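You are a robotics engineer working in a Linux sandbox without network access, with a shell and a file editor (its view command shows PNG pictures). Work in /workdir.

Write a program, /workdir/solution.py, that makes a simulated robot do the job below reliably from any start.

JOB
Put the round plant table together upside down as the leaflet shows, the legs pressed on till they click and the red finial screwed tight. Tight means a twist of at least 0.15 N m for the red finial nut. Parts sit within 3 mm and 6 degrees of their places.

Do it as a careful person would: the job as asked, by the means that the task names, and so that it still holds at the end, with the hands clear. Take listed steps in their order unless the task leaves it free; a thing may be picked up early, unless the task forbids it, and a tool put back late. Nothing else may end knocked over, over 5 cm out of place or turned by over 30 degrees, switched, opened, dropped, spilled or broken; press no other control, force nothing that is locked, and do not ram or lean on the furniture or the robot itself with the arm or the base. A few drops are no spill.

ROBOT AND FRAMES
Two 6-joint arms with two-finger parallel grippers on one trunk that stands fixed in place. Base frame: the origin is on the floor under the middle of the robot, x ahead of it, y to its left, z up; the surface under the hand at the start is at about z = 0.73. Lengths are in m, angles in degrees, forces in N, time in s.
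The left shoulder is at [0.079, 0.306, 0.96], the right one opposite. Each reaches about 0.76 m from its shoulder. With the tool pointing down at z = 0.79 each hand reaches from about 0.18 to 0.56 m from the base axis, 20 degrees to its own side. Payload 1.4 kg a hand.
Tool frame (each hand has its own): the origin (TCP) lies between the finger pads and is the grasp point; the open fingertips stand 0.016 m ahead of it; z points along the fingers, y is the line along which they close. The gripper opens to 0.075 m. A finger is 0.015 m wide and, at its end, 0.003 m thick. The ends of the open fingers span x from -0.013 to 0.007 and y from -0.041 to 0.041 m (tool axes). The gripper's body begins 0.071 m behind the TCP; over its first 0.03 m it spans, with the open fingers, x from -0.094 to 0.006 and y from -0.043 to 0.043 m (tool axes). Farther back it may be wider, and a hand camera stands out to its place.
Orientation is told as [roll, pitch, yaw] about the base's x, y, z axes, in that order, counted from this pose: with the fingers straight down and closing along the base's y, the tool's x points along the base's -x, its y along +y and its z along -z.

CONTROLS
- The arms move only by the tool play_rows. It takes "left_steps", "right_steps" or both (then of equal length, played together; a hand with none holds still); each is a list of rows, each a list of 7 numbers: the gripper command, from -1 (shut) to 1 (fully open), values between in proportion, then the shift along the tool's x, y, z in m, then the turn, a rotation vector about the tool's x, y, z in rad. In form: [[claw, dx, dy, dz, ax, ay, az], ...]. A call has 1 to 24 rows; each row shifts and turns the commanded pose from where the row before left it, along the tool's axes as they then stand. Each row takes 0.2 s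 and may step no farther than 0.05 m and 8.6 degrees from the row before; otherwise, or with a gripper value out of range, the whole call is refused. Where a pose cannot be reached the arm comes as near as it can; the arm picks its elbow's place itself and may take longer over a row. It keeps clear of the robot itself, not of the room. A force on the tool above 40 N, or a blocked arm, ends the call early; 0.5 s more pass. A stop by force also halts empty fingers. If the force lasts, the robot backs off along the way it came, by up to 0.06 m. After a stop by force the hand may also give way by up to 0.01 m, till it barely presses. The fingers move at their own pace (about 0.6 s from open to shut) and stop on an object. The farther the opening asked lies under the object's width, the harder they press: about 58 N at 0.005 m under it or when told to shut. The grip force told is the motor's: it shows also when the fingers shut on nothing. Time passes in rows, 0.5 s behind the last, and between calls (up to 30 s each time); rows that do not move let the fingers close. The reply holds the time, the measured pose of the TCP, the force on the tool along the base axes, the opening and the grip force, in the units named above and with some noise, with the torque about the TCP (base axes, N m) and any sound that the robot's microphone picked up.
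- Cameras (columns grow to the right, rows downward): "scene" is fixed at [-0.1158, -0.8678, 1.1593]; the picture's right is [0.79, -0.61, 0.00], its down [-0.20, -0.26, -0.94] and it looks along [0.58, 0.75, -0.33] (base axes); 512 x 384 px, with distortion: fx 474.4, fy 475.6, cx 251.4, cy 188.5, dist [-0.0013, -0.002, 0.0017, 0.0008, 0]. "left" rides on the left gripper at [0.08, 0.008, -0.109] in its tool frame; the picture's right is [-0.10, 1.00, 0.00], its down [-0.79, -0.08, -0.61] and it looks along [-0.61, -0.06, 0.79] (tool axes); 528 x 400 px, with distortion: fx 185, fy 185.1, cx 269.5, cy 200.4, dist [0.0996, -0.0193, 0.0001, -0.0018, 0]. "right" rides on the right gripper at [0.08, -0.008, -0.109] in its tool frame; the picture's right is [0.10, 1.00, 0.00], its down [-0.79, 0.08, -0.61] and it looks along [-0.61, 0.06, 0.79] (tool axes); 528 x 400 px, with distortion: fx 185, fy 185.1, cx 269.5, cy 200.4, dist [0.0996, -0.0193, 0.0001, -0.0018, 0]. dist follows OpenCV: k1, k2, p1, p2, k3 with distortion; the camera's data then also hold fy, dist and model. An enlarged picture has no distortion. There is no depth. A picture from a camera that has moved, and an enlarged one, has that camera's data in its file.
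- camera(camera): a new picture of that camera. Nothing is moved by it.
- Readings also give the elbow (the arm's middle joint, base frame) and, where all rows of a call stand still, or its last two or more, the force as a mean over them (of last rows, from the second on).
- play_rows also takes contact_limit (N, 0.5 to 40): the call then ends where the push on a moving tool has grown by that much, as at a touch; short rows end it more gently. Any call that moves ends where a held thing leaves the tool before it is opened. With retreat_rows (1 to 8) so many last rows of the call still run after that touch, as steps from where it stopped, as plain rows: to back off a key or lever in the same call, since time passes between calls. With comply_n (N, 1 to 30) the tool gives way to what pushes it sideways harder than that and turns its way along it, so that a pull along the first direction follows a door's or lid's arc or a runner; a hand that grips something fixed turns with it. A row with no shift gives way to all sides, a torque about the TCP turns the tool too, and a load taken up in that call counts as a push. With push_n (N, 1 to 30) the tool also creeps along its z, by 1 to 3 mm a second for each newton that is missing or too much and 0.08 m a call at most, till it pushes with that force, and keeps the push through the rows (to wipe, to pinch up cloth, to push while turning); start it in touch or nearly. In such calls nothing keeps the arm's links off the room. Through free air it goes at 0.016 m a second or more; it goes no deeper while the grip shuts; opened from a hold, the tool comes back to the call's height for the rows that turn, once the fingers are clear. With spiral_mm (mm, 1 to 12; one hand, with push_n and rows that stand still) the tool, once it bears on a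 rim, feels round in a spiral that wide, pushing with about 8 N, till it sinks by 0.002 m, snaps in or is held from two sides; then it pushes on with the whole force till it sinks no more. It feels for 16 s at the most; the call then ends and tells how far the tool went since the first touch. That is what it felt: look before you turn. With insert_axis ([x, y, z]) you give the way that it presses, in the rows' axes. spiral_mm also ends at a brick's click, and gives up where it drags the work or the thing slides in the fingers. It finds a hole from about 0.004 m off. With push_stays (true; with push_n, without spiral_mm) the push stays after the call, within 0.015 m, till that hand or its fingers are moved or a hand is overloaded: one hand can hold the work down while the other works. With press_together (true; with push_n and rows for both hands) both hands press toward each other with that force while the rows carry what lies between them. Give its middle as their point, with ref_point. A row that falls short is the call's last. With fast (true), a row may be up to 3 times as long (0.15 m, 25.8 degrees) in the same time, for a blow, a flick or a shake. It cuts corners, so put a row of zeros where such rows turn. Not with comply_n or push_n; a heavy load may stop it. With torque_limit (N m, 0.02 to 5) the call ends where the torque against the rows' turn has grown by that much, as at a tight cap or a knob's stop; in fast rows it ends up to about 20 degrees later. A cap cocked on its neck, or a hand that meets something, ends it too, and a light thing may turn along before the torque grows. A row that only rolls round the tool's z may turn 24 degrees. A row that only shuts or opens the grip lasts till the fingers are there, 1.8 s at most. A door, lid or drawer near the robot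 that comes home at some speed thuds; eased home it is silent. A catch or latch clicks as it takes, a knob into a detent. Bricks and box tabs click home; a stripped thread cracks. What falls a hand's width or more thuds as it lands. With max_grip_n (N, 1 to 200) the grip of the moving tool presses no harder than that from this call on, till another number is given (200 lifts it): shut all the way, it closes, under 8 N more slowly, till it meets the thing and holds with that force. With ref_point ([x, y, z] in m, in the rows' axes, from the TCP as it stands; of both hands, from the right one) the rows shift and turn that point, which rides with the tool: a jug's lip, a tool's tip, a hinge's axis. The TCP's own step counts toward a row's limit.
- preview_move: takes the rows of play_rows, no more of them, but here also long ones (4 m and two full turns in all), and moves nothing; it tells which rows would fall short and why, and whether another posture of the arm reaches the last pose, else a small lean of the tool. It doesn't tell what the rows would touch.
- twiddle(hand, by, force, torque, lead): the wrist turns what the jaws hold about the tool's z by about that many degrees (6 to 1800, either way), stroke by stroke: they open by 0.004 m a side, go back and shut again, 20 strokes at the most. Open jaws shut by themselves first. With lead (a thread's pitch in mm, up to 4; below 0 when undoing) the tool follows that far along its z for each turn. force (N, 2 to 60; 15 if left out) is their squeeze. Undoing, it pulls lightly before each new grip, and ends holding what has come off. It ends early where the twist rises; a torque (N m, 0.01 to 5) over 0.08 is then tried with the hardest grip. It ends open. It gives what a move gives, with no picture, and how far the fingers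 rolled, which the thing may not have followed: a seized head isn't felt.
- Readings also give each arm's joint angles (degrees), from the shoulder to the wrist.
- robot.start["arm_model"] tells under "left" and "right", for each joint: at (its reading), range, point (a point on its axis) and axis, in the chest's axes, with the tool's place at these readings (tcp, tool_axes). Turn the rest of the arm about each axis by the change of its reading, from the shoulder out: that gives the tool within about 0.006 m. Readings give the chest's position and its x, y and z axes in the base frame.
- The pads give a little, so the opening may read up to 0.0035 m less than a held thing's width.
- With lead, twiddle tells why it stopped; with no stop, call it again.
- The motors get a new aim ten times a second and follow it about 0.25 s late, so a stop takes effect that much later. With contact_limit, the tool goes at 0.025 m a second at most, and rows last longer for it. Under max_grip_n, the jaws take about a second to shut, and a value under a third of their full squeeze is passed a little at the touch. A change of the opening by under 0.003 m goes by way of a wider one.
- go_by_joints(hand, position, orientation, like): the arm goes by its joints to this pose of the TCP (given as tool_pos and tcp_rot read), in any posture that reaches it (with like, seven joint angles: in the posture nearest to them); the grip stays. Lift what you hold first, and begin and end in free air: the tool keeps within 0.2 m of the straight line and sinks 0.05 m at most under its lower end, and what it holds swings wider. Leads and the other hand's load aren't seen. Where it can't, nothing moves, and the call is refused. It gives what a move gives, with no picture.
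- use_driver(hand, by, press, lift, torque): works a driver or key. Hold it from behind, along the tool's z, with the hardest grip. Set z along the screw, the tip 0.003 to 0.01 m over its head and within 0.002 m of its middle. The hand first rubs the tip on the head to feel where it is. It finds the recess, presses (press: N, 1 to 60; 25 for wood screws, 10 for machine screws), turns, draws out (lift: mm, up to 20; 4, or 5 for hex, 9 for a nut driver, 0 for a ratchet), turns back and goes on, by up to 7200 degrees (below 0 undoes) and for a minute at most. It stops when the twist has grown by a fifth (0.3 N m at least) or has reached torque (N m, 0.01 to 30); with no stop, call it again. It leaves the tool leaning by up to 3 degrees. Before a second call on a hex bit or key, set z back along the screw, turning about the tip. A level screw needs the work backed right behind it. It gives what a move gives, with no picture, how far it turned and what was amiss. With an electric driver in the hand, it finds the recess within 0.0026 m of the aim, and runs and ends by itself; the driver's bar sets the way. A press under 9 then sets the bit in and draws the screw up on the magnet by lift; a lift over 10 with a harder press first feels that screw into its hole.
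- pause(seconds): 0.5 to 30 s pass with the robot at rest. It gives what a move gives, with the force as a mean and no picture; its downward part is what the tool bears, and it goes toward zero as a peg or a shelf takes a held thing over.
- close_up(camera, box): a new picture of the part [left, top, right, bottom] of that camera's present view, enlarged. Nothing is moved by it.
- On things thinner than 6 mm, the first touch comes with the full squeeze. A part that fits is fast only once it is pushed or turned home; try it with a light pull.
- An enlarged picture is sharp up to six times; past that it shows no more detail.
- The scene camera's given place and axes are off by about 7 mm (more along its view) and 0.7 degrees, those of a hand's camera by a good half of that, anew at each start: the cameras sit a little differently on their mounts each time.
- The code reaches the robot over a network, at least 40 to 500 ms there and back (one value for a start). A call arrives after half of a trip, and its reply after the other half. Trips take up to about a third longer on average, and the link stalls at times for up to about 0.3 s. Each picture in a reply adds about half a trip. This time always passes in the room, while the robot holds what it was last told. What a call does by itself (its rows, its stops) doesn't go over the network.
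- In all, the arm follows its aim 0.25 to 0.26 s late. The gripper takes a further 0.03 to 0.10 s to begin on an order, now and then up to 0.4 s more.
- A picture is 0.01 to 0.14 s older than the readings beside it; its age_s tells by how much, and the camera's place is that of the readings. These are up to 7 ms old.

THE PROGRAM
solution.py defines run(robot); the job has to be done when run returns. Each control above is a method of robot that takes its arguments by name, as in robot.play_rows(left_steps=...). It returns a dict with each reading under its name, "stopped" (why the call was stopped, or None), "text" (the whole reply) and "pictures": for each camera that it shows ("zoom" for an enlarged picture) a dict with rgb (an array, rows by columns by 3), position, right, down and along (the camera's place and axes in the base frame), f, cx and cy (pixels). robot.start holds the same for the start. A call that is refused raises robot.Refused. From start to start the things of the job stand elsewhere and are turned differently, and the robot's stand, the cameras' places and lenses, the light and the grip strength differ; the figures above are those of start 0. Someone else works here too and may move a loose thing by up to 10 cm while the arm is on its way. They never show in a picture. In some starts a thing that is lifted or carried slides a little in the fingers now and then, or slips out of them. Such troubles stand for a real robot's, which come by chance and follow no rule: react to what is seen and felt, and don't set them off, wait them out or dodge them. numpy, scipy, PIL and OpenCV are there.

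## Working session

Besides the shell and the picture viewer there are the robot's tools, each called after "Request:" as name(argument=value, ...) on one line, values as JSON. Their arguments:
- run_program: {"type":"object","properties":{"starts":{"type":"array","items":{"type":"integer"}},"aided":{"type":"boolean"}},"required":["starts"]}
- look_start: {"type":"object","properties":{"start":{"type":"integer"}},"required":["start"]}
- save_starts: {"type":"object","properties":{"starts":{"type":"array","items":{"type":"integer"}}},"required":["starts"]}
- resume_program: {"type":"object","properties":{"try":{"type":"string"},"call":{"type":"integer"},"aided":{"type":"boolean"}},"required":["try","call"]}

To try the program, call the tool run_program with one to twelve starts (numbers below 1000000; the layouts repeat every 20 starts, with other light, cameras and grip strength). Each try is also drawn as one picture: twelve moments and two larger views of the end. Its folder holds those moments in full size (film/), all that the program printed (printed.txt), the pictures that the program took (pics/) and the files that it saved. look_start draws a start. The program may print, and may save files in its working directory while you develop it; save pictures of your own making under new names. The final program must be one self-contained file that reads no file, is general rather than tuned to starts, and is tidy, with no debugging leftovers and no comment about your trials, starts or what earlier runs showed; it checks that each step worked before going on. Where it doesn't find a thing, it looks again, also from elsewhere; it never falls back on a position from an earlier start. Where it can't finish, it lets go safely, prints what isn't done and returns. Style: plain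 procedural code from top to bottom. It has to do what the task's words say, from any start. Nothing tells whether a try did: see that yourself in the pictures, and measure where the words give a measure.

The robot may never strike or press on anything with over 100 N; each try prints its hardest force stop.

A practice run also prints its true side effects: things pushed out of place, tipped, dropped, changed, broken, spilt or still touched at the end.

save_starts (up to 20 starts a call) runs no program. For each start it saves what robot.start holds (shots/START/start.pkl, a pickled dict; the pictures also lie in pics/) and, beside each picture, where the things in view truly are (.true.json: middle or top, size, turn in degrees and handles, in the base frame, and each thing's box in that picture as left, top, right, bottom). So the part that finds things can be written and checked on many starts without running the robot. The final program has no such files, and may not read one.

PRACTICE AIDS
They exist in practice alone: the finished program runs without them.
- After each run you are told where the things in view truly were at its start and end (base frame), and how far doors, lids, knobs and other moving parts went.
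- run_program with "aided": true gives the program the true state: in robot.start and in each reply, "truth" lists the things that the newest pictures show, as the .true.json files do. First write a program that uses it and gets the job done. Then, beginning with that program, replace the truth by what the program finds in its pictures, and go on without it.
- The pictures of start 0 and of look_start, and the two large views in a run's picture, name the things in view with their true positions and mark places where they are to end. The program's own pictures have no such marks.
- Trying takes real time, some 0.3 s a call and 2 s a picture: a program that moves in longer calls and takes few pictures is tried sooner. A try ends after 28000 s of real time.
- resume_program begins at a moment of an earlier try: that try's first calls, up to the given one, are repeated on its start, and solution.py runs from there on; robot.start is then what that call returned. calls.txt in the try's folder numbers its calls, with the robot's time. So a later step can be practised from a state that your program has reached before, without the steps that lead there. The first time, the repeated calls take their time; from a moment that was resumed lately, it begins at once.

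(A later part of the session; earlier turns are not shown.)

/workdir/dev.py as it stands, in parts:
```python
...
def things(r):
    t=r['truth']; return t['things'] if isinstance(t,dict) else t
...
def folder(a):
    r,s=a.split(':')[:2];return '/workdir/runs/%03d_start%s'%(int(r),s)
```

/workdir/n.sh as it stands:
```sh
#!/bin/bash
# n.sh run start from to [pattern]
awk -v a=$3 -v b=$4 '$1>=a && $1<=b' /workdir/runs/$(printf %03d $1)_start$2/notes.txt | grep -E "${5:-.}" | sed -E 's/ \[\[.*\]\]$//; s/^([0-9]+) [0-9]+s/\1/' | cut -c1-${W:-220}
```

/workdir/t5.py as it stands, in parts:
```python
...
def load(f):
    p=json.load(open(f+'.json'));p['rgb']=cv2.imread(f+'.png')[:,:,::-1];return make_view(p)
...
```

```bash
cd /workdir && cat src/g_plan.py src/h_watch.py; cat dev.py kv.py
```

```text
# ------------------------------------------------------------------------------------------------ planning the grips

PINCH = np.array([-2, 0, 9]) * MM
STAND_OFF = 0.06
LIFT = 0.04

# Where the pads may take a part: the point (mm), the axis along which they close, the width there (mm) and a cost.
STRETCHER_PINCHES = [((x, 0, z), Y, 24, (x - 28) / 60 + (z - 10) / 15) for x in (28, 48, 68) for z in (10, 12.5)]
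PINCHES = dict(rail=[((x, 0, z), Y, 13, x / 70 + (z - 18) / 15) for x in (0, 20, 36) for z in (18, 24)]
               + [((x, y, 15), Z, 30, x / 120) for x in (0, 20, 36) for y in (-6, 6)],
               leg=[((0, 0, 128), Y, 24, 0), ((0, 0, 70), Y, 26, 0.5)],
               lower=STRETCHER_PINCHES, upper=STRETCHER_PINCHES,
               nut=[((0, 0, z), Y, 25, abs(z - 9) / 20) for z in (5, 7.5, 10.5, 13)],
               foot=[((0, 0, z), Y, 28, abs(z - 10) / 20) for z in (6.3, 8.3, 11.3, 13.3)])

# A long part swings into line as the pads close on it, so the hand may take it askew: (lean, turn) in degrees.
SKEWS = [(0, 0)] + [(way * lean, way * yaw) for way in (-1, 1) for lean, yaw in ((8, 0), (16, 0), (0, 18), (0, 30), (0, 42))]


def grips_on(kind):
    """All grips on a kind of part: the tool's poses in the part's frame, the widths and the costs."""
    grips = []
    body = [dict(solids=PALM + CAMERA_BOOM, T=np.eye(4))]
    for (point, axis, width, cost), angle in itertools.product(PINCHES[kind], np.arange(0, 360, 7.5) * DEG):
        for closing in (axis,) if kind in ROUND else (axis, -axis):
            along = turn(angle * axis) @ X
            T = pose(np.array(point) * MM, np.column_stack([np.cross(closing, along), closing, along])) @ pose(-PINCH)
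            if distances(body, apply(inverse(T), POINTS[kind]), floor=-1).min() > 6 * MM:
                grips.append((T, width * MM, cost))
    return [np.array(column) for column in zip(*grips)]


def symmetries(kind):
    return np.array([pose(rotation=turn(angle * Z)) for angle in np.arange(0, 360, 15 if kind in ROUND else 180) * DEG])


def skewed(tools, skew):
    """Tool poses, leaned sideways and turned about their pinch points."""
    pinches, lean = spread_out(tools, PINCH[None])[:, 0], skew[0] * DEG
    axes = unit(np.cross(tools[:, :3, 1], Z))
    cross = np.cross(np.eye(3), axes[:, None])
    moved = tools.copy()
    moved[:, :3, :3] = turn(skew[1] * DEG * Z) @ (np.eye(3) + np.sin(lean) * cross + (1 - np.cos(lean)) * cross @ cross) @ tools[:, :3, :3]
    moved[:, :3, 3] = pinches - moved[:, :3, :3] @ PINCH
    return moved


def strain(arm, tools):
    """What speaks against these tool poses: a strong tilt, and joints near their limits (inf beyond them)."""
    costs = np.full(len(tools), np.inf)
    likely = (tools[:, 2, 2] < -0.2) & (np.abs(tools[:, 2, 1]) < 0.55) & (length(tools[:, :2, 3] - arm['base'][:2]) < 0.74)
    room = room_in_joints(posture_for(arm, tools[likely]))
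    costs[likely] = np.where(room > 2 * DEG, 0.8 * (1 + tools[likely, 2, 2]) + np.maximum(1 - room / (16 * DEG), 0) ** 2, np.inf)
    return costs


def crowding(arm, tools, opening, part, bodies):
    """What speaks against these tool poses for being near to things, also on the ways in and up (inf for a touch)."""
    costs, points = np.zeros(len(tools)), hand_points(arm, opening)
    for back, up in ((0, 0), (0, 0.006), (0, LIFT), (STAND_OFF, 0), (0, LIFT / 2), (0.015, 0), (0.035, 0)):
        left = np.flatnonzero(np.isfinite(costs))
        postures = posture_for(arm, pose(up * Z) @ tools[left] @ pose(-back * Z))
        costs[left[room_in_joints(postures) < 0.5 * DEG]] = np.inf
        postures, left = postures[np.isfinite(costs[left])], np.flatnonzero(np.isfinite(costs))
        if len(left):
            gaps = clearance(arm, postures, points, bodies + [part] * (back + up == 0))
            wanted = 0.007 + 0.1 * (back + up)
            costs[left] += np.where(gaps > MM, 0.5 * (back + up > 0) * np.maximum(1 - gaps / wanted, 0) ** 2, np.inf)
    return costs


def free_spots(world, part, count):
    """Poses on the bare felt in which a part may be set down between two grips."""
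    kind, random = part['kind'], world['random']
    ups = dict(rail=(Z, X, X, Y), leg=(Z,), lower=(Z,), upper=(Z,)).get(kind, (Z, X, X, X, -Z))
    poses = np.array([pose((*random.uniform((-0.13, -0.38), (0.13, 0.38)), BOARD_HEIGHT))
                      @ resting_pose(kind, ups[k % len(ups)], random.uniform(0, 2 * np.pi)) for k in range(12 * count)])
    poses = world['board']['T'] @ poses[np.all(np.abs(spread_out(poses, POINTS[kind])[..., :2]) < (0.135, 0.385), (1, 2))]
    bodies = without(scenery(world), part, world['board']) + [dict(world['board'], solids=SOLIDS['board'][2:])]
    return list(poses[distances(bodies, spread_out(poses, POINTS[kind]), floor=0).min(1) > 0.015][:count])


def cheapest_route(costs, first, hops):
    """The cheapest chain of (station, grip) pairs that ends at station 0, and its cost.

    costs[station, grip] is the cost of taking or leaving the part there; first[grip] that of getting it into the hand.
    """
    onward, layers = np.where(np.arange(len(costs)) == 0, 0, np.inf), []
    for _ in range(hops):
        leaving = costs + onward[:, None]
        taking = costs + leaving.min(0)
        layers.append((leaving.argmin(0), taking.argmin(1)))
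        onward = np.concatenate([[0], taking.min(1)[1:]])
    totals = first + leaving.min(0)
    grip = totals.argmin()
    route = [(layers.pop()[0][grip], grip)]
    while route[-1][0] and layers:
        stations, grips = layers.pop()
        grip = grips[route[-1][0]]
        route += [(route[-1][0], grip), (stations[grip], grip)]
    return route, totals.min()


def plan_moves(world, part, goal, spots):
    """How to get a part from where it is to the goal, if need be by setting it down on some of the spots.

    Returns the cost and the steps; each tells the arm, its tool's pose, the opening and the part's pose.
    """
    kind, arms = part['kind'], list(world['arms'].values())
    grips, widths, prices = grips_on(kind)
    holder = next((arm for arm in arms if arm['held'] is part), None)
    if holder:
        grips[0], widths[0], prices[0] = inverse(holder['grip']), holder['opening'] + 2 * MM, 0
    variants, bodies = symmetries(kind) @ grips[:, None], without(scenery(world), part)
    skews = [] if holder else SKEWS[:1] if kind in ROUND else SKEWS
    stations = [(T, SKEWS[0]) for T in [goal] + spots] + [(part['T'], skew) for skew in skews]
    tips = np.array([(6.5, 0, 15.5), (-6.2, 0, 15.5), (-92, 0, -52), (104, 0, -119)]) * MM

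    def rate(station, arm, chosen):
        T, skew = stations[station]
        tools = skewed((T @ variants[chosen]).reshape(-1, 4, 4), skew)
        above = spread_out(tools, tips)[..., 2].min(1) > ground_under(world, apply(T, POINTS[kind]))[:, 2].min() + 1.5 * MM
        costs = np.full(len(tools), np.inf)
        costs[above] = 1 + strain(arm, tools[above]) * (1 if station else 2) + length(skew) / 25
        return tools, costs.reshape(-1, variants.shape[1]) + prices[chosen, None]

    costs = np.array([np.concatenate([rate(station, arm, slice(None))[1].min(1) for arm in arms])
                      for station in range(len(stations))], np.float32)
    unchecked, steps, count = np.ones(costs.shape, np.float32), {}, 1 + len(spots)
    for attempt in range(1500):
        guessed = costs + unchecked * (0.05 + 0.005 * attempt)
        if holder:
            first = np.where(np.arange(costs.shape[1]) == len(grips) * (holder is arms[1]), 0, np.inf)
        else:
            first = guessed[count:].min(0)
        route, total = cheapest_route(guessed[:count], first, 4 if spots else 1)
        if not holder:
            route.insert(0, (count + guessed[count:, route[0][1]].argmin(), route[0][1]))
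        doubtful = [pair for pair in (route[0], route[-1], *route) if unchecked[pair]]
        if np.isinf(total):
            break
        if not doubtful:
            note('plan', kind, total, attempt, [(steps[p]['arm']['name'], int(np.arccos(-steps[p]['tool'][2, 2]) / DEG), stations[p[0]][1], float(costs[p])) for p in route])  # DEV
            return total, [steps[pair] for pair in route]
        station, column = doubtful[0]
        arm, grip = arms[column // len(grips)], column % len(grips)
        (T, skew), (tools, (found,)) = stations[station], rate(station, arm, [grip])
        opening, usable = widths[grip] + (12 + 0.7 * length(skew)) * MM, np.isfinite(found)
        found[usable] += crowding(arm, tools[usable], opening, dict(part, T=T), bodies)
        costs[station, column], unchecked[station, column] = found.min(), 0
        steps[station, column] = dict(arm=arm, tool=tools[found.argmin()], opening=opening, width=widths[grip], T=T,
                                      grip=inverse(variants[grip, found.argmin()]), skew=length(skew) * DEG)
    return np.inf, []


def next_step(world, part, goal):
    """The next thing to do with a part on its way to the goal: where to take it or, once held, where to leave it."""
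    cost, steps = plan_moves(world, part, goal, [])
    for count in (120, 300):
        if cost > 4 + len(steps) if count == 120 else not steps:
            cost, steps = plan_moves(world, part, goal, part.get('via', []) + free_spots(world, part, count))
    if not steps:
        raise Setback('no grip leads the %s to its place' % part['kind'])
    part['via'] = [step['T'] for step in steps[1:-1]]
    return steps[0]


def places_for(kind):
    """The poses, in the frame of the table's top, in which the parts of a kind may sit in the finished table."""
    if kind == 'rail':
        return [pose(rotation=turn(k * 90 * DEG * Z)) @ pose((0.06, 0, 0.016), turn(90 * DEG * Z)) for k in range(4)]
    if kind in ('leg', 'foot'):
        return [pose(np.array([*at, 16 if kind == 'leg' else 163]) * MM) for at in CORNERS]
    return [pose(0.163 * Z)] if kind == 'nut' else [pose(0.151 * Z, turn(yaw * DEG * Z)) for yaw in (45, 135)]


def next_place(world, part):
    """The free place for a part that lies farthest from the arm nearest to it, so that nothing gets walled in."""
    taken, mouths = [other['place'] for other in world['parts'] if 'place' in other], MOUTHS[part['kind']]
    free = [T for T in places_for(part['kind']) if all(length(apply(T, mouths[0]) - apply(place, mouths)).min() > 0.005 for place in taken)]
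    base = min((arm['base'] for arm in world['arms'].values()), key=lambda base: length(base - middle_of(part)))
    return max(free, key=lambda T: length((world['top']['T'] @ T)[:3, 3] - base))


# ------------------------------------------------------------------------------------ keeping track of the loose parts

def loose_parts(world):
    return [part for part in resting_parts(world) if 'place' not in part]


def forget(world, part):
    """Strikes a part that is not where it was thought to be, and with it the pictures that still show it there."""
    note('forget', part['kind'], part['T'])  # DEV
    world.update(parts=without(world['parts'], part), views=[])


def has_gone(world, view, part):
    """Whether a view plainly shows the part's place without the part."""
    inner, others = middle_of(part) + 0.7 * (points_of(part) - middle_of(part)), without(scenery(world), part)
    seen = in_sight(view, inner, others)
    shown = read_map(view, material_maps(world, view)[MATERIALS[part['kind']]], project(view, inner[seen]))
    return (seen.mean() > 0.7 and resolution(view, middle_of(part)) > 0.5 and shown.mean() < -0.7
            and fit_part(world, [view], part, spread(3 * MM, 2 * DEG), 0.004, others)['share'] < 0.55)


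def observe(world, arm):
    """Takes a picture with a hand's camera, finds the hand by it and brings the list of loose parts up to date."""
    view = look(world, arm['name'])
    if locate_hand(world, arm, [view]):
        for part in loose_parts(world):
            if has_gone(world, view, part):
                forget(world, part)
        world['views'] = world['views'][-9:] + [view]
    return view


def search(world, kinds):
    """Looks the bench over from ever new places till all parts of these kinds are found or no view is worth taking."""
    cells = bench_grid(world, 0.035) + 0.012 * Z
    cells = cells[distances(world['fixtures'], cells + 0.04 * Z) > 0]
    near = np.all(np.abs(apply(inverse(world['board']['T']), cells))[:, :2] < (0.22, 0.47), 1)
    weights, known = np.where(near, 1.0, 0.25), np.zeros(len(cells))
    if not any(view['camera'] == 'scene' for view in world['views']):
        world['views'].append(look(world, 'scene'))
    for _ in range(14):
        for view in world['views']:
            if view['camera'] != 'scene':
                known = np.maximum(known, in_sight(view, cells, scenery(world)) * sight_quality(view['T'][:3, 3], cells))
        find_parts(world, world['views'])
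        unseen = [box('hand', (-200, 300), (-480, 480), (0, 166))]
        world['unknown'] = [dict(solids=unseen, T=world['board']['T'])] * ('leg' in missing_kinds(world))
        if not set(kinds) & set(missing_kinds(world)):
            break
        offers = [(*vantage(world, arm, cells, lambda seen: np.maximum(seen - 0.8 * known, 0) ** 2 @ weights), arm)
                  for arm in world['arms'].values()]
        worth, goal, arm = max(offers, key=lambda offer: offer[0])
        note('search', missing_kinds(world), arm['name'], worth)  # DEV
        if not worth:
            break
        travel(world, arm, goal, 0.02)
        observe(world, arm)
    world['unknown'] = []


def rival_poses(part):
    """Poses that look much like a part's own: turned over, and for the squat parts leaning any way."""
    centre = pose(MIDDLES[part['kind']])
    poses = [part['T']]
    if part['kind'] in ('nut', 'foot'):
        poses += [nudged(part['T'] @ centre, np.concatenate([[0, 0, 0], ring(30 * DEG, 0.0, way)])) @ inverse(centre)
                  for way in np.arange(0, 360, 90) * DEG]
    return poses[1:] + [T @ centre @ pose(rotation=turn(np.pi * X)) @ inverse(centre) for T in poses]


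def settled(world, part):
    """The pose in which a part would rest flat on the ground, if it is all but in it."""
    for up in UPS[part['kind']]:
        if angle_between(part['T'][:3, :3] @ up, Z) < (7 if part['kind'] in ROUND else 3) * DEG:
            R = swing(part['T'][:3, :3] @ up, Z) @ part['T'][:3, :3]
            T = pose(middle_of(part) - R @ MIDDLES[part['kind']], R)
            points = apply(T, POINTS[part['kind']])
            gap = points[:, 2].min() - ground_under(world, points)[:, 2].max()
            return shifted(T, -gap * Z) if abs(gap) < 3 * MM else None


def surroundings(part, margin):
    return points_of(part) + margin * unit(points_of(part) - middle_of(part))


def measure_part(world, view, part):
    """The best fit of a resting part in a close view, from near where it is thought to be."""
    others, centre, fits = without(scenery(world), part), pose(MIDDLES[part['kind']]), []
    for scatter in np.linspace(0, 1.2, 12) ** 0.5:
        jog = scatter * world['random'].normal(size=6) / np.sqrt(np.diag(freedom(part)))
        guess = dict(part, T=nudged(part['T'] @ centre, jog) @ inverse(centre))
        fits.append(fit_part(world, [view], guess, freedom(part), 0.005, others))
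        if fits[-1]['share'] > 0.8:
            break
    best = max(fits, key=lambda fit: fit['merit'])
    fits = [fit_part(world, [view], dict(best, T=T), freedom(best), 0.004, others) for T in rival_poses(best)]
    best = max(fits + [dict(best, merit=best['merit'] + 0.03)], key=lambda fit: fit['merit'])
    if settled(world, best) is not None:
        best = fit_part(world, [view], dict(best, T=settled(world, best)), STANDING, 0.002, others)
    note('examine', part['kind'], part['T'], '->', best['T'], *[best[k] for k in ('good', 'share', 'count', 'colour', 'spill', 'seen', 'holes')], [f['merit'] for f in fits])  # DEV
    keep(world, 'examine', view, part=dict(part), best=best)  # DEV
    return best


def examine(world, arm, part):
    """Measures a loose part closely from where the hand stands."""
    observe(world, arm)
    if not any(part is other for other in world['parts']):
        raise Setback('the %s has gone' % part['kind'])
    fit = measure_part(world, look(world, arm['name'], surroundings(part, 0.012)), part)
    if fit['share'] - fit['spill'] < 0.5:
        forget(world, part)
        raise Setback('the %s is not where it was' % part['kind'])
    part.update(fit)
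import glob,pickle,time,sys,json
import os
if os.path.exists("/workdir/v/m.png"): os.remove("/workdir/v/m.png")
exec(compile(''.join(open(f).read() for f in sorted(glob.glob('/workdir/src/[a-y]_*.py'))),'/workdir/build.py','exec'))
open('/workdir/build.py','w').write(''.join(open(f).read() for f in sorted(glob.glob('/workdir/src/[a-y]_*.py'))))
np.set_printoptions(precision=2,suppress=True,linewidth=200)
KIND={'walnut apron rail':'rail','walnut bun foot':'foot','stretcher with the stud':'lower','stretcher with the middle hole':'upper','turned table leg':'leg','red finial nut':'nut','round plant table top':'top'}
def things(r):
    t=r['truth']; return t['things'] if isinstance(t,dict) else t
def true_board(tr):
    t=([t for t in tr if t['name'].endswith('table top')]+[dict(centre=[.405,-.09],yaw=-90)])[0]
    return pose([*t['centre'][:2],0.73],turn(Z*(t['yaw']+90)*DEG))
def tw(t): return np.r_[t[:3]/MM,t[3:]/DEG]
def overlay(view,bodies,others=[],sc=2,sp=3,gain=1):
    im=cv2.resize(np.clip(view['rgb'][:,:,::-1]*gain,0,255).astype(np.uint8),None,fx=sc,fy=sc,interpolation=cv2.INTER_CUBIC)
    e=visible_edges(view,bodies,others,sp)
    for p,o in zip(e['pixels'],e['outline']):
        p=np.round((p+0.5)*sc-0.5).astype(int); im[p[1],p[0]]=(0,255,0) if o else (255,0,255)
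    return im
def save(ims,n=3,name='v/m.png'):
    H=max(i.shape[0] for i in ims); W=max(i.shape[1] for i in ims)
    o=[cv2.copyMakeBorder(i,0,H-i.shape[0],0,W-i.shape[1],0) for i in ims]
    while len(o)%n: o.append(o[0]*0)
    cv2.imwrite('/workdir/'+name,np.vstack([np.hstack(o[i:i+n]) for i in range(0,len(o),n)]))
def tool(r,h):
    a=np.array(r[h+'_tcp_rot'])*DEG
    return pose(r[h+'_tool_pos'],turn(a[2]*Z)@turn(a[1]*Y)@turn(a[0]*X)@np.diag([-1.,1,-1]))
import types
def truths(s):
    out=[]
    for c in ('scene','left','right'):
        for t in json.load(open(f'/workdir/shots/{s}/pics/000_{c}.true.json'))['things']:
            if t['name'] in KIND and not any(o['centre']==t['centre'] for o in out): out.append(t)
    return out
def start_world(s):
    st=pickle.load(open(f'/workdir/shots/{s}/start.pkl','rb'))
    w=make_world(types.SimpleNamespace(start=st));get_bearings(w);return w
HALF=dict(rail=15,foot=9.8,nut=9,leg=78,lower=9.5,upper=6)
def true_bodies(tr,w=None):
    D=np.eye(4) if w is None else w['board']['T']@inverse(true_board(tr));out=[]
    for t in tr:
        k=KIND.get(t['name'],'top')
        if k=='top': continue
        tilt=t.get('tilt',0);R=turn(t['yaw']*DEG*Z)@turn((tilt if tilt>80 else 0)*DEG*X)
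        out.append(make_body(k,D@pose(t['centre'],R)@pose(-HALF[k]*MM*Z),tilt=tilt))
    return out
def mapim(w,v):
    m=material_maps(w,v);im=np.zeros(v['rgb'].shape)
    for n,c in dict(walnut=(0,255,0),red=(0,0,255),cherry=(255,0,255),beech=(255,200,100)).items(): im+=((m[n]+1)/2*(m[n]!=0))[...,None]*c
    im[m['red']==0]=60
    return im.clip(0,255).astype(np.uint8)
def load_world(f):
    w=pickle.load(open(f,'rb'))
    for v in w['views']: v['rgb']=np.float32(v['rgb'])
    return w
def compare(w,s):
    P=true_bodies(truths(s%20),w);out=[];used=[]
    for p in P:
        c=[q for q in w['parts'] if q['kind']==p['kind']]
        q=min(c,key=lambda q:length(middle_of(q)-middle_of(p)),default=None)
        e=99 if q is None else length(middle_of(q)-middle_of(p))/MM
        if e>15: out.append('MISS %s(%d,%d)'%(p['kind'],*middle_of(p)[:2]*1000));continue
        used.append(q);tl=np.arccos(q['T'][2,2])/DEG
        if e>3 or abs(tl-p['tilt'])>8: out.append('%s(%d,%d) e%.0f T%d/%d'%(p['kind'],*middle_of(p)[:2]*1000,e,tl,p['tilt']))
    return '; '.join(out+['FALSE %s%s'%(q['kind'],fmt(q['T'])) for q in without(w['parts'],*used)])
def replay(folder):
    st,log=pickle.load(open(folder+'/log.pkl','rb'));arms={n:make_arm(st,n) for n in HANDS};out=[]
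    nom={n:dict(a,errors=np.zeros((6,6))) for n,a in arms.items()};cmd={n:a['read'] for n,a in arms.items()}
    for i,(n,k,r,t) in enumerate(log,1):
        if isinstance(r,str): continue
        h=k.get('hand') or ('left' if 'left_steps' in k else 'right' if 'right_steps' in k else k.get('camera'))
        if h not in arms: continue
        a=arms[h];aims=[]
        if n=='go_by_joints': cmd[h]=joint_frames(a,a['angles'])[-1]
        for row in k.get(h+'_steps',[]):
            cmd[h]=cmd[h]@nudged(np.eye(4),np.array(row[1:]));aims.append(posture_for(nom[h],cmd[h]))
        before=a['angles']
        if h+'_tcp_rot' not in r: continue
        read_arm(a,r)
        if r['stopped']: cmd[h]=a['read']
        out.append(dict(i=i,name=n,hand=h,aims=aims,aim=posture_for(nom[h],cmd[h]),angles=a['angles'],before=before,clock=r['clock']))
    return out
def kept(folder):
    K=pickle.load(open(folder+'/kept.pkl','rb'))
    for k in K: k['view']['rgb']=np.float32(cv2.imdecode(k['view']['rgb'],1))
    return K
def show_kept(k,sc=1,gain=1.3):
    v=k['view'];B=[k['best']] if 'best' in k else []
    if k['tag']!='examine': B+=[b for b in k['scenery'] if b.get('kind')=='top' or 'place' in b]
    im=overlay(v,B,v['hands'],sc=sc,sp=5,gain=gain);cv2.putText(im,'%s %d'%(k['tag'],k['call']),(5,15),0,0.5,(255,255,255));return im
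def folder(a):
    r,s=a.split(':')[:2];return '/workdir/runs/%03d_start%s'%(int(r),s)
from dev import *
ims=[]
for a in sys.argv[1:]:
    K=kept(folder(a))
    for c in map(int,a.split(':')[2].split(',')): ims.append(show_kept(K[c] if c<0 else min(K,key=lambda k:abs(k['call']-c))))
save(ims,min(3,len(ims)))
```

```bash
cd /workdir && for s in 18 6 11; do echo "--- $s"; W=170 ./n.sh 13 $s 0 9999 "stroke|turned|stop|final nut|SETBACK|confirm nut|===== nut|TEXT.*(crack|torque|twist|block)"; done; W=250 ./n.sh 13 10 0 9999 "examine|SETBACK|====="
```

```text
--- 18
261 ===== nut <444.3 89.5 739.8 yaw -0.0 tilt 6.3>
286 stroke 13
288 turned 0 <-1.7 -0.1 4.8 yaw -179.8 tilt 0.3> (-3.1 -1.8 1.9)
297 turned 1 <-0.5 0.5 5.4 yaw -180.0 tilt 0.3> (-5.1 -3.6 -0.2)
306 turned 2 <1.0 0.9 3.9 yaw 179.9 tilt 0.3> (-2.6 -2.5 0.2)
315 turned 3 <2.5 0.5 3.8 yaw -179.9 tilt 0.2> (-1.0 -1.1 2.4)
324 turned 4 <1.5 -0.2 2.4 yaw 180.0 tilt 0.2> (-2.0 -2.2 1.2)
333 turned 5 <1.3 0.4 2.2 yaw 179.8 tilt 0.0> (-3.5 -3.0 1.9)
342 turned 6 <0.6 0.3 2.6 yaw 179.9 tilt 0.5> (-2.2 -3.0 1.9)
351 turned 7 <1.1 0.1 2.7 yaw 179.9 tilt 0.4> (-2.2 -2.3 2.6)
360 turned 8 <1.5 0.1 2.8 yaw 179.7 tilt 0.3> (-2.6 -3.2 0.2)
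369 turned 9 <1.0 0.4 2.5 yaw -179.9 tilt 0.4> (-3.7 -3.2 1.1)
378 turned 10 <1.5 0.7 3.2 yaw 179.7 tilt 0.5> (-2.9 -3.4 0.9)
387 turned 11 <1.9 0.2 4.7 yaw -179.6 tilt 0.6> (-2.5 -3.2 1.1)
395 TEXT play_rows stopped in row 3 (right hand): the torque grew by the amount asked; the commanded pose is now the measured one [stopped in row 3 (right hand): the torq
396 stop the right arm was stopped in row 3 (right hand): the torque grew by the amount asked; the commanded pose is now the measured one <1.7 1.0 4.9 yaw -13.7 tilt 0.5>
398 final nut <-0.6 0.5 0.2 yaw -14.0 tilt 0.2>
402 confirm nut [(-0.1 -0.7 0.4)] <404.9 -89.0 902.4 yaw 90.5 tilt 0.2> 0.843 36.2
--- 6
256 SETBACK the leg does not go on
353 ===== nut <291.2 283.9 739.6 yaw -0.0 tilt 5.1>
375 stroke 4
376 turned 0 <-0.7 0.1 4.9 yaw -30.0 tilt 0.2> (-3.7 2.5 1.4)
384 turned 1 <-1.1 1.1 1.9 yaw -30.0 tilt 0.7> (-3.8 2.9 0.5)
392 turned 2 <-1.9 -1.3 -3.4 yaw -29.8 tilt 12.0> (-1.7 2.0 1.0)
399 turned 3 <-2.5 -3.0 -3.9 yaw -29.4 tilt 12.8> (-1.3 1.5 2.6)
406 turned 4 <-2.7 -1.2 -3.8 yaw -29.4 tilt 12.4> (-2.4 2.9 2.8)
413 turned 5 <-1.6 -1.0 -4.4 yaw -29.5 tilt 12.3> (-4.0 3.6 3.5)
420 turned 6 <-2.3 -3.5 -4.1 yaw -29.6 tilt 12.8> (-4.0 3.2 3.0)
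427 turned 7 <-2.1 -2.9 -4.1 yaw -29.5 tilt 12.8> (-0.2 -0.5 6.1)
434 turned 8 <-3.0 -3.0 -4.0 yaw -29.7 tilt 12.8> (-2.7 3.1 2.7)
441 turned 9 <-2.1 -2.3 -3.8 yaw -29.3 tilt 12.6> (-2.6 2.0 3.5)
448 turned 10 <-2.6 -2.1 -3.9 yaw -29.5 tilt 12.5> (-4.1 2.5 3.3)
455 turned 11 <-2.3 -1.4 -4.0 yaw -29.4 tilt 12.6> (-3.6 3.6 2.6)
462 turned 12 <-1.4 -1.8 -3.8 yaw -29.8 tilt 12.5> (-2.2 1.2 4.6)
469 turned 13 <-1.8 -2.5 -3.8 yaw -29.7 tilt 12.3> (-3.8 3.3 2.1)
476 turned 14 <-1.3 -1.4 -3.8 yaw -29.4 tilt 12.3> (-2.1 1.1 4.6)
483 turned 15 <-1.6 -1.7 -4.2 yaw -29.9 tilt 12.3> (-3.6 3.7 2.6)
490 turned 16 <-2.1 -2.7 -3.8 yaw -29.6 tilt 12.5> (-3.8 1.3 3.4)
497 turned 17 <-2.9 -2.7 -3.6 yaw -29.6 tilt 12.5> (-3.4 3.2 2.8)
504 turned 18 <-2.1 -1.7 -3.9 yaw -29.4 tilt 12.4> (-4.3 4.5 1.9)
511 turned 19 <-0.8 -1.2 -3.7 yaw -29.9 tilt 12.1> (-4.3 2.8 2.8)
518 turned 20 <-1.6 -2.1 -3.6 yaw -29.6 tilt 12.2> (-1.1 2.0 2.8)
525 turned 21 <-1.7 -2.7 -3.9 yaw -29.9 tilt 12.1> (-4.5 3.6 2.5)
532 turned 22 <-1.4 -2.0 -3.8 yaw -29.6 tilt 12.1> (-4.2 3.2 3.2)
539 turned 23 <-2.2 -3.4 -4.1 yaw -29.8 tilt 12.8> (-2.6 3.2 4.0)
547 final nut <0.4 -1.5 -3.7 yaw 14.8 tilt 13.4>
551 confirm nut [(0.1 -1.7 -4.0)] <402.9 -92.2 898.0 yaw 58.7 tilt 11.1> 0.354 9.57
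--- 11
278 ===== nut <582.7 -45.5 730.2 yaw -0.1 tilt 4.7>
295 stroke 11
296 turned 0 <-0.6 -1.5 1.5 yaw -149.7 tilt 0.8> (-2.4 -2.4 2.9)
303 SETBACK the nut slipped out of the fingers
304 ===== nut <661.8 387.3 735.1 yaw 0.5 tilt 4.9>
308 SETBACK the nut is not where it was
338 SETBACK no nut is to be seen
368 SETBACK no nut is to be seen
8 ===== rail <230.0 -329.4 734.6 yaw 142.2 tilt 7.6>
12 examine rail <230.0 -329.4 734.6 yaw 142.2 tilt 7.6> -> <230.7 -327.7 736.3 yaw 143.1 tilt 8.3> True 0.802 98.6 0.956 0.0272 1 0 [0.555]
15 examine rail <230.7 -327.7 736.3 yaw 143.1 tilt 8.3> -> <228.1 -327.5 738.7 yaw 142.6 tilt 7.6> True 0.803 92.3 0.954 0.0135 1 0 [0.604]
58 ===== rail <424.9 -301.1 740.5 yaw 99.9 tilt 3.7>
61 examine rail <424.9 -301.1 740.5 yaw 99.9 tilt 3.7> -> <424.9 -301.1 740.5 yaw 99.9 tilt 3.7> False 0 0 0 0 0.00565 0 [0]
61 SETBACK the rail is not where it was
62 ===== rail <424.8 -300.3 737.5 yaw 99.0 tilt 2.5>
65 examine rail <424.8 -300.3 737.5 yaw 99.0 tilt 2.5> -> <425.2 -299.9 739.0 yaw 99.0 tilt 0.0> False 0 0 0 0 0.00565 0 [0]
65 SETBACK the rail is not where it was
66 ===== rail <424.6 -300.5 737.6 yaw 98.8 tilt 2.9>
69 examine rail <424.6 -300.5 737.6 yaw 98.8 tilt 2.9> -> <425.1 -300.0 739.0 yaw 98.7 tilt 0.0> False 0 0 0 0 0.00565 0 [0]
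69 SETBACK the rail is not where it was
70 ===== rail <426.2 -296.8 736.8 yaw 99.7 tilt 0.2>
73 examine rail <426.2 -296.8 736.8 yaw 99.7 tilt 0.2> -> <426.2 -296.7 739.0 yaw 99.7 tilt 0.0> False 0 0 0 0 0.00565 0 [0]
73 SETBACK the rail is not where it was
```

```bash
cd /workdir && export OMP_NUM_THREADS=1 && python3 kv.py 13:10:61 13:18:281,290,398 13:6:378,387 13:11:291,298 13:6:551 && W=200 ./n.sh 13 10 56 61 && ls runs/013_start18 | head -30; tail -c 1500 runs/013_start18/printed.txt
```

```text
58 locate right [0.3 0.4 -0.7|0.03 0.07 -0.04] 0.871 372 0.267
58 confirm rail [(-0.6 2.7 -3.6) (-1.3 2.7 -4.8)] <463.4 -83.5 750.8 yaw -90.4 tilt 1.7> 0.924 45.3
58 ===== rail <424.9 -301.1 740.5 yaw 99.9 tilt 3.7>
58 plan rail 2 2
59 TEXT play_rows None [right hand out of reach, approached as far as the arm can: row 3 (row 3: joint 4 at its end (1 is at the shoulder); short by 0.022 m and 3.0 degrees)]
60 locate right [0.1 0.2 -0.8|-0.02 0.11 0.00] 0.852 337 0.28
61 examine rail <424.9 -301.1 740.5 yaw 99.9 tilt 3.7> -> <424.9 -301.1 740.5 yaw 99.9 tilt 3.7> False 0 0 0 0 0.00565 0 [0]
61 forget rail <424.9 -301.1 740.5 yaw 99.9 tilt 3.7>
61 SETBACK the rail is not where it was
calls.txt
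film
film.png
kept.pkl
log.pkl
notes.txt
pics
printed.txt
solution.py
world_109.pkl
world_135.pkl
world_163.pkl
world_188.pkl
world_209.pkl
world_239.pkl
world_261.pkl
world_27.pkl
world_4.pkl
world_402.pkl
world_451.pkl
world_494.pkl
world_521.pkl
world_53.pkl
world_83.pkl
missing [] [2.6, 4]
not done []
calls 548 pics 115 real 1548 cpu 48
```

View /workdir/v/m.png

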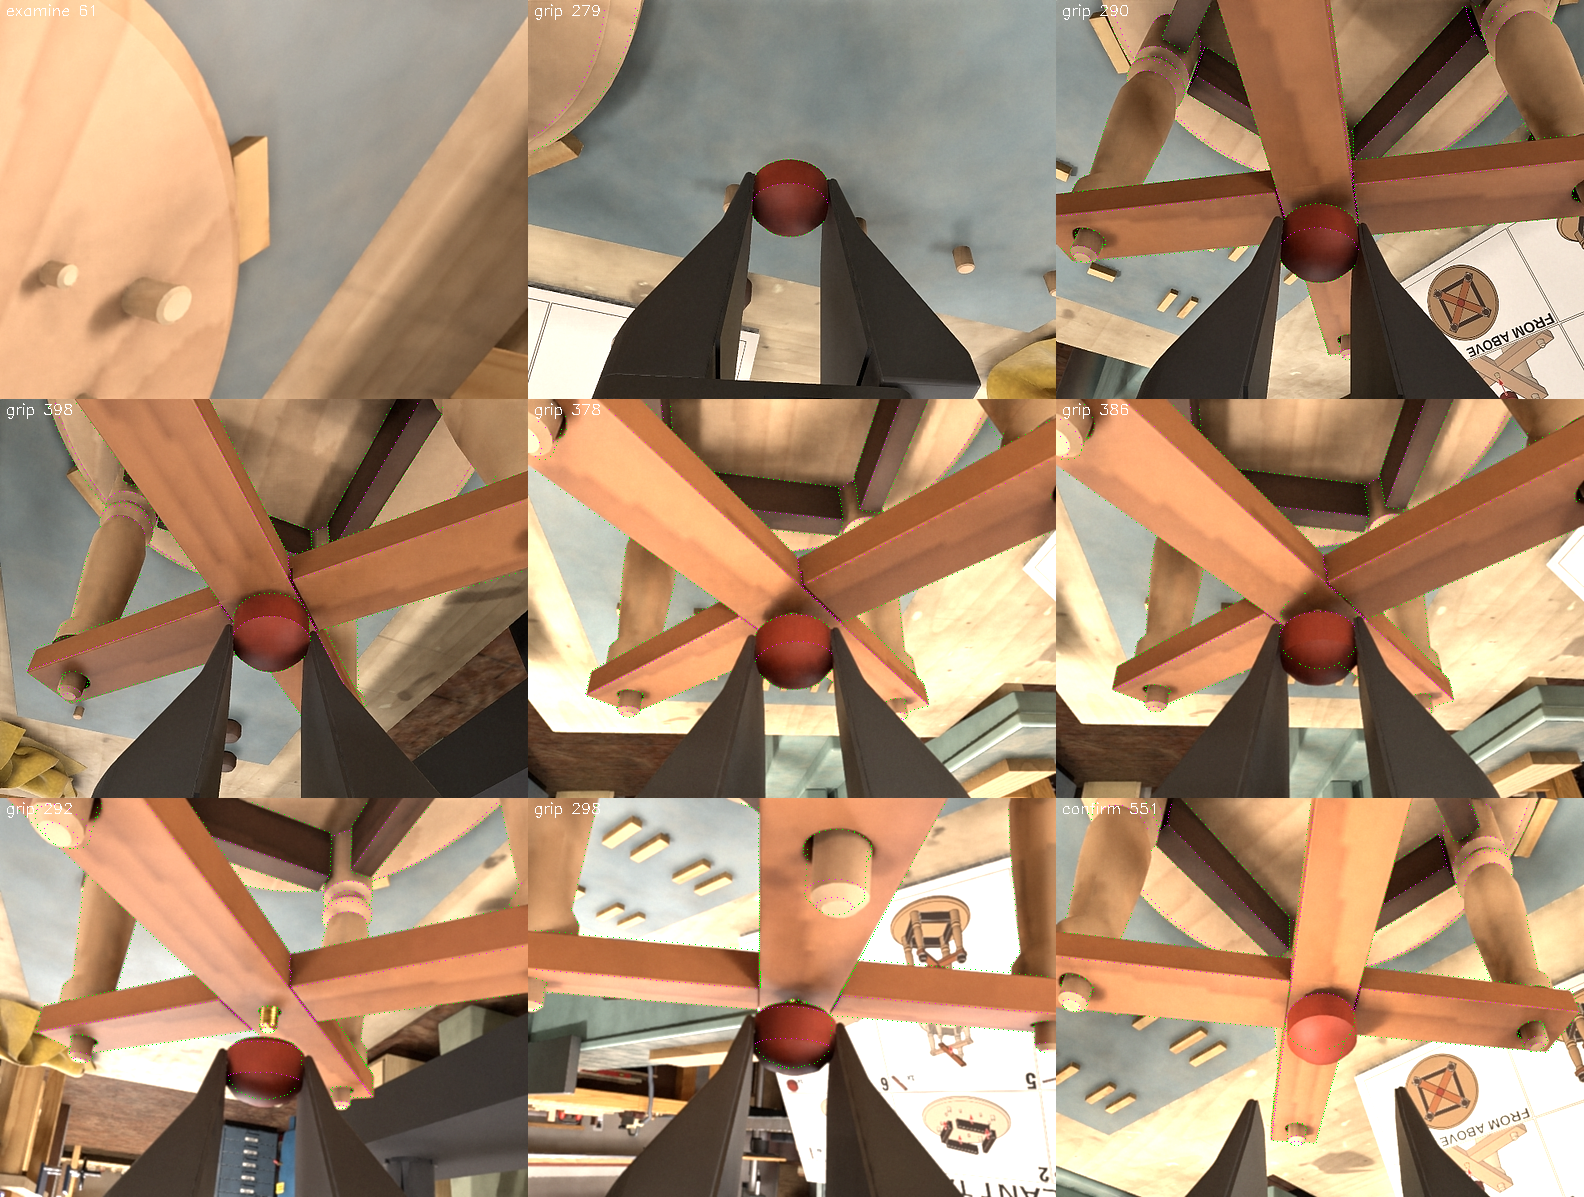

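```bash
cd /workdir && export OMP_NUM_THREADS=1 && cat > t19.py <<'E'
from dev import *
st,log=pickle.load(open(folder(sys.argv[1])+'/log.pkl','rb'))
a,b=map(int,sys.argv[2:4])
for i,(n,k,r,t) in enumerate(log,1):
    if a<=i<=b and not isinstance(r,str):
        h=k.get('hand') or ('left' if 'left_steps' in k else 'right' if 'right_steps' in k else k.get('camera'))
        if h+'_tool_pos' in r: print(i,n,h,len(k.get(h+'_steps',[])),r[h+'_tool_pos'],r[h+'_tcp_rot'],r[h+'_joint angles'],r[h+'_opening'],r[h+'_ft_torque'])
        if len(sys.argv)>4 and 'truth' in r and n!='play_rows':
            for t in things(r):
                if sys.argv[4] in t['name']: print('   ',i,{k:v for k,v in t.items() if k not in('name','box','size')})
E
python3 t19.py 13:10 50 64; W=200 ./n.sh 13 10 15 58 "plan|TEXT|final|press|closed"; python3 t19.py 13:18 284 402 nut | cut -c1-200 | grep -v play_rows
```

```text
50 play_rows right 1 [0.4657, -0.0902, 0.7831] [3.4, 4.4, 91.6] [32.8, 62.7, 0.0, 55.2, 67.2, 92.0, -58.6] 0.0122 [-0.06, -0.03, -0.02]
51 play_rows right 1 [0.4659, -0.0904, 0.7831] [3.2, 4.5, 90.9] [32.7, 62.8, 0.0, 55.2, 67.1, 92.1, -58.0] 0.0122 [0.0, 0.0, 0.02]
52 play_rows right 7 [0.4646, -0.0882, 0.7813] [3.0, 4.9, 91.2] [33.2, 63.0, 0.0, 55.3, 66.9, 92.5, -57.7] 0.0122 [0.51, 0.03, 0.05]
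53 play_rows right 4 [0.4647, -0.0877, 0.7816] [3.1, 4.6, 91.5] [33.2, 62.8, 0.0, 55.5, 66.7, 92.3, -58.1] 0.0122 [0.25, -0.03, -0.02]
54 play_rows right 1 [0.4663, -0.0887, 0.783] [5.4, 5.9, 91.4] [32.9, 67.0, 0.0, 47.4, 73.3, 92.2, -58.0] 0.0122 [0.27, -0.11, -0.02]
56 play_rows right 1 [0.4671, -0.0888, 0.784] [7.6, 7.2, 91.6] [32.9, 72.1, 0.0, 37.7, 80.5, 92.2, -58.1] 0.0122 [0.24, -0.07, 0.0]
57 play_rows right 1 [0.4649, -0.0898, 0.7732] [8.4, 7.7, 91.8] [32.9, 73.5, 0.0, 37.6, 80.1, 92.2, -58.0] 0.0262 [-0.06, -0.01, 0.0]
59 play_rows right 11 [0.4646, -0.0772, 0.827] [10.4, -0.7, 98.0] [32.1, 68.5, 0.0, 33.5, 87.2, 85.2, -66.3] 0.0252 [0.0, -0.03, -0.05]
63 play_rows right 2 [0.464, -0.0776, 0.8263] [10.6, -0.6, 97.9] [32.1, 68.6, 0.0, 33.7, 87.2, 85.2, -66.3] 0.0252 [-0.03, -0.05, -0.03]
21 closed 12.2 59.5 [1.9 -1.3 -0.1|-0.80 3.56 0.20]
23 plan rail 1 1
38 press 4 (-0.0 -0.0 -1.0) [(3.3 2.9 7.5) (3.3 2.9 8.1)] (2.2 1.3 13.7)
39 press 6 (0.0 0.0 -1.0) [(3.8 3.1 8.3) (3.9 3.1 9.0)] (3.0 2.4 7.8)
52 press 4 (-0.0 -0.0 -1.0) [(0.1 0.9 -2.1) (-0.0 0.9 -0.8)] (-1.2 -0.6 9.9)
53 press 0 (-0.0 -0.0 -5.0) [(0.1 1.2 -1.8) (0.2 1.2 -0.7)] (-6.2 -4.8 6.2)
55 final rail 1 [(-0.5 0.4 -0.2) (-0.5 0.4 1.5)]
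58 plan rail 2 2
    290 {'centre': [0.344, -0.089, 0.77], 'yaw': 90.0, 'tilt': 0, 'foot_top_z': [0.755, 0.785]}
    290 {'centre': [0.315, 0.303, 0.749], 'yaw': -40.0, 'tilt': 0, 'foot_top_z': [0.739, 0.759]}
    290 {'centre': [0.405, -0.029, 0.77], 'yaw': -180.0, 'tilt': 0, 'foot_top_z': [0.755, 0.785]}
    290 {'centre': [0.58, 0.099, 0.74], 'yaw': -23.0, 'tilt': 0, 'foot_top_z': [0.73, 0.75]}
    290 {'centre': [0.465, -0.089, 0.77], 'yaw': -90.0, 'tilt': 0, 'foot_top_z': [0.755, 0.785]}
    290 {'centre': [0.332, 0.232, 0.749], 'yaw': -105.0, 'tilt': 0, 'foot_top_z': [0.739, 0.759]}
    290 {'centre': [0.405, -0.149, 0.77], 'yaw': 0.0, 'tilt': 0, 'foot_top_z': [0.755, 0.785]}
    290 {'centre': [0.582, -0.069, 0.74], 'yaw': 32.0, 'tilt': 0, 'foot_top_z': [0.73, 0.75]}
    290 {'centre': [0.404, -0.089, 0.916], 'yaw': 125.0, 'tilt': 0, 'foot_top_z': [0.907, 0.925]}
    299 {'centre': [0.344, -0.089, 0.77], 'yaw': 90.0, 'tilt': 0, 'foot_top_z': [0.755, 0.785]}
    299 {'centre': [0.315, 0.303, 0.749], 'yaw': -40.0, 'tilt': 0, 'foot_top_z': [0.739, 0.759]}
    299 {'centre': [0.405, -0.029, 0.77], 'yaw': -180.0, 'tilt': 0, 'foot_top_z': [0.755, 0.785]}
    299 {'centre': [0.58, 0.099, 0.74], 'yaw': -23.0, 'tilt': 0, 'foot_top_z': [0.73, 0.75]}
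    299 {'centre': [0.465, -0.089, 0.77], 'yaw': -90.0, 'tilt': 0, 'foot_top_z': [0.755, 0.785]}
    299 {'centre': [0.332, 0.232, 0.749], 'yaw': -105.0, 'tilt': 0, 'foot_top_z': [0.739, 0.759]}
    299 {'centre': [0.405, -0.149, 0.77], 'yaw': 0.0, 'tilt': 0, 'foot_top_z': [0.755, 0.785]}
    299 {'centre': [0.582, -0.069, 0.74], 'yaw': 32.0, 'tilt': 0, 'foot_top_z': [0.73, 0.75]}
    299 {'centre': [0.404, -0.089, 0.916], 'yaw': -56.0, 'tilt': 0, 'foot_top_z': [0.907, 0.926]}
396 go_by_joints right 0 [0.4014, -0.0846, 0.927] [-1.1, -17.3, 104.6] [31.4, 26.8, 0.0, 82.2, 64.7, 73.8, -72.1] 0.0239 [0.0, 0.02, -0.03]
    396 {'centre': [0.344, -0.089, 0.77], 'yaw': 90.0, 'tilt': 0, 'foot_top_z': [0.755, 0.785]}
    396 {'centre': [0.315, 0.303, 0.749], 'yaw': -40.0, 'tilt': 0, 'foot_top_z': [0.739, 0.759]}
    396 {'centre': [0.404, -0.029, 0.77], 'yaw': -180.0, 'tilt': 0, 'foot_top_z': [0.755, 0.785]}
    396 {'centre': [0.58, 0.099, 0.74], 'yaw': -23.0, 'tilt': 0, 'foot_top_z': [0.73, 0.75]}
    396 {'centre': [0.464, -0.088, 0.77], 'yaw': -90.0, 'tilt': 0, 'foot_top_z': [0.755, 0.785]}
    396 {'centre': [0.332, 0.232, 0.749], 'yaw': -105.0, 'tilt': 0, 'foot_top_z': [0.739, 0.759]}
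    396 {'centre': [0.405, -0.148, 0.77], 'yaw': 0.0, 'tilt': 0, 'foot_top_z': [0.755, 0.785]}
    396 {'centre': [0.582, -0.069, 0.74], 'yaw': 32.0, 'tilt': 0, 'foot_top_z': [0.73, 0.75]}
    396 {'centre': [0.404, -0.089, 0.912], 'yaw': -76.0, 'tilt': 1, 'foot_top_z': [0.903, 0.921]}
    398 {'centre': [0.344, -0.089, 0.77], 'yaw': 90.0, 'tilt': 0, 'foot_top_z': [0.755, 0.785]}
    398 {'centre': [0.315, 0.303, 0.749], 'yaw': -40.0, 'tilt': 0, 'foot_top_z': [0.739, 0.759]}
    398 {'centre': [0.404, -0.029, 0.77], 'yaw': -180.0, 'tilt': 0, 'foot_top_z': [0.755, 0.785]}
    398 {'centre': [0.58, 0.099, 0.74], 'yaw': -23.0, 'tilt': 0, 'foot_top_z': [0.73, 0.75]}
    398 {'centre': [0.464, -0.088, 0.77], 'yaw': -90.0, 'tilt': 0, 'foot_top_z': [0.755, 0.785]}
    398 {'centre': [0.332, 0.232, 0.749], 'yaw': -105.0, 'tilt': 0, 'foot_top_z': [0.739, 0.759]}
    398 {'centre': [0.405, -0.148, 0.77], 'yaw': 0.0, 'tilt': 0, 'foot_top_z': [0.755, 0.785]}
    398 {'centre': [0.582, -0.069, 0.74], 'yaw': 32.0, 'tilt': 0, 'foot_top_z': [0.73, 0.75]}
    398 {'centre': [0.404, -0.089, 0.912], 'yaw': -76.0, 'tilt': 1, 'foot_top_z': [0.902, 0.921]}
    402 {'centre': [0.344, -0.089, 0.77], 'yaw': 90.0, 'tilt': 0, 'foot_top_z': [0.755, 0.785]}
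    402 {'centre': [0.315, 0.303, 0.749], 'yaw': -40.0, 'tilt': 0, 'foot_top_z': [0.739, 0.759]}
    402 {'centre': [0.404, -0.029, 0.77], 'yaw': -180.0, 'tilt': 0, 'foot_top_z': [0.755, 0.785]}
    402 {'centre': [0.58, 0.099, 0.74], 'yaw': -23.0, 'tilt': 0, 'foot_top_z': [0.73, 0.75]}
    402 {'centre': [0.464, -0.088, 0.77], 'yaw': -90.0, 'tilt': 0, 'foot_top_z': [0.755, 0.785]}
    402 {'centre': [0.332, 0.232, 0.749], 'yaw': -105.0, 'tilt': 0, 'foot_top_z': [0.739, 0.759]}
    402 {'centre': [0.405, -0.148, 0.77], 'yaw': 0.0, 'tilt': 0, 'foot_top_z': [0.755, 0.785]}
    402 {'centre': [0.582, -0.069, 0.74], 'yaw': 32.0, 'tilt': 0, 'foot_top_z': [0.73, 0.75]}
    402 {'centre': [0.404, -0.089, 0.911], 'yaw': -76.0, 'tilt': 0, 'foot_top_z': [0.902, 0.92]}
```

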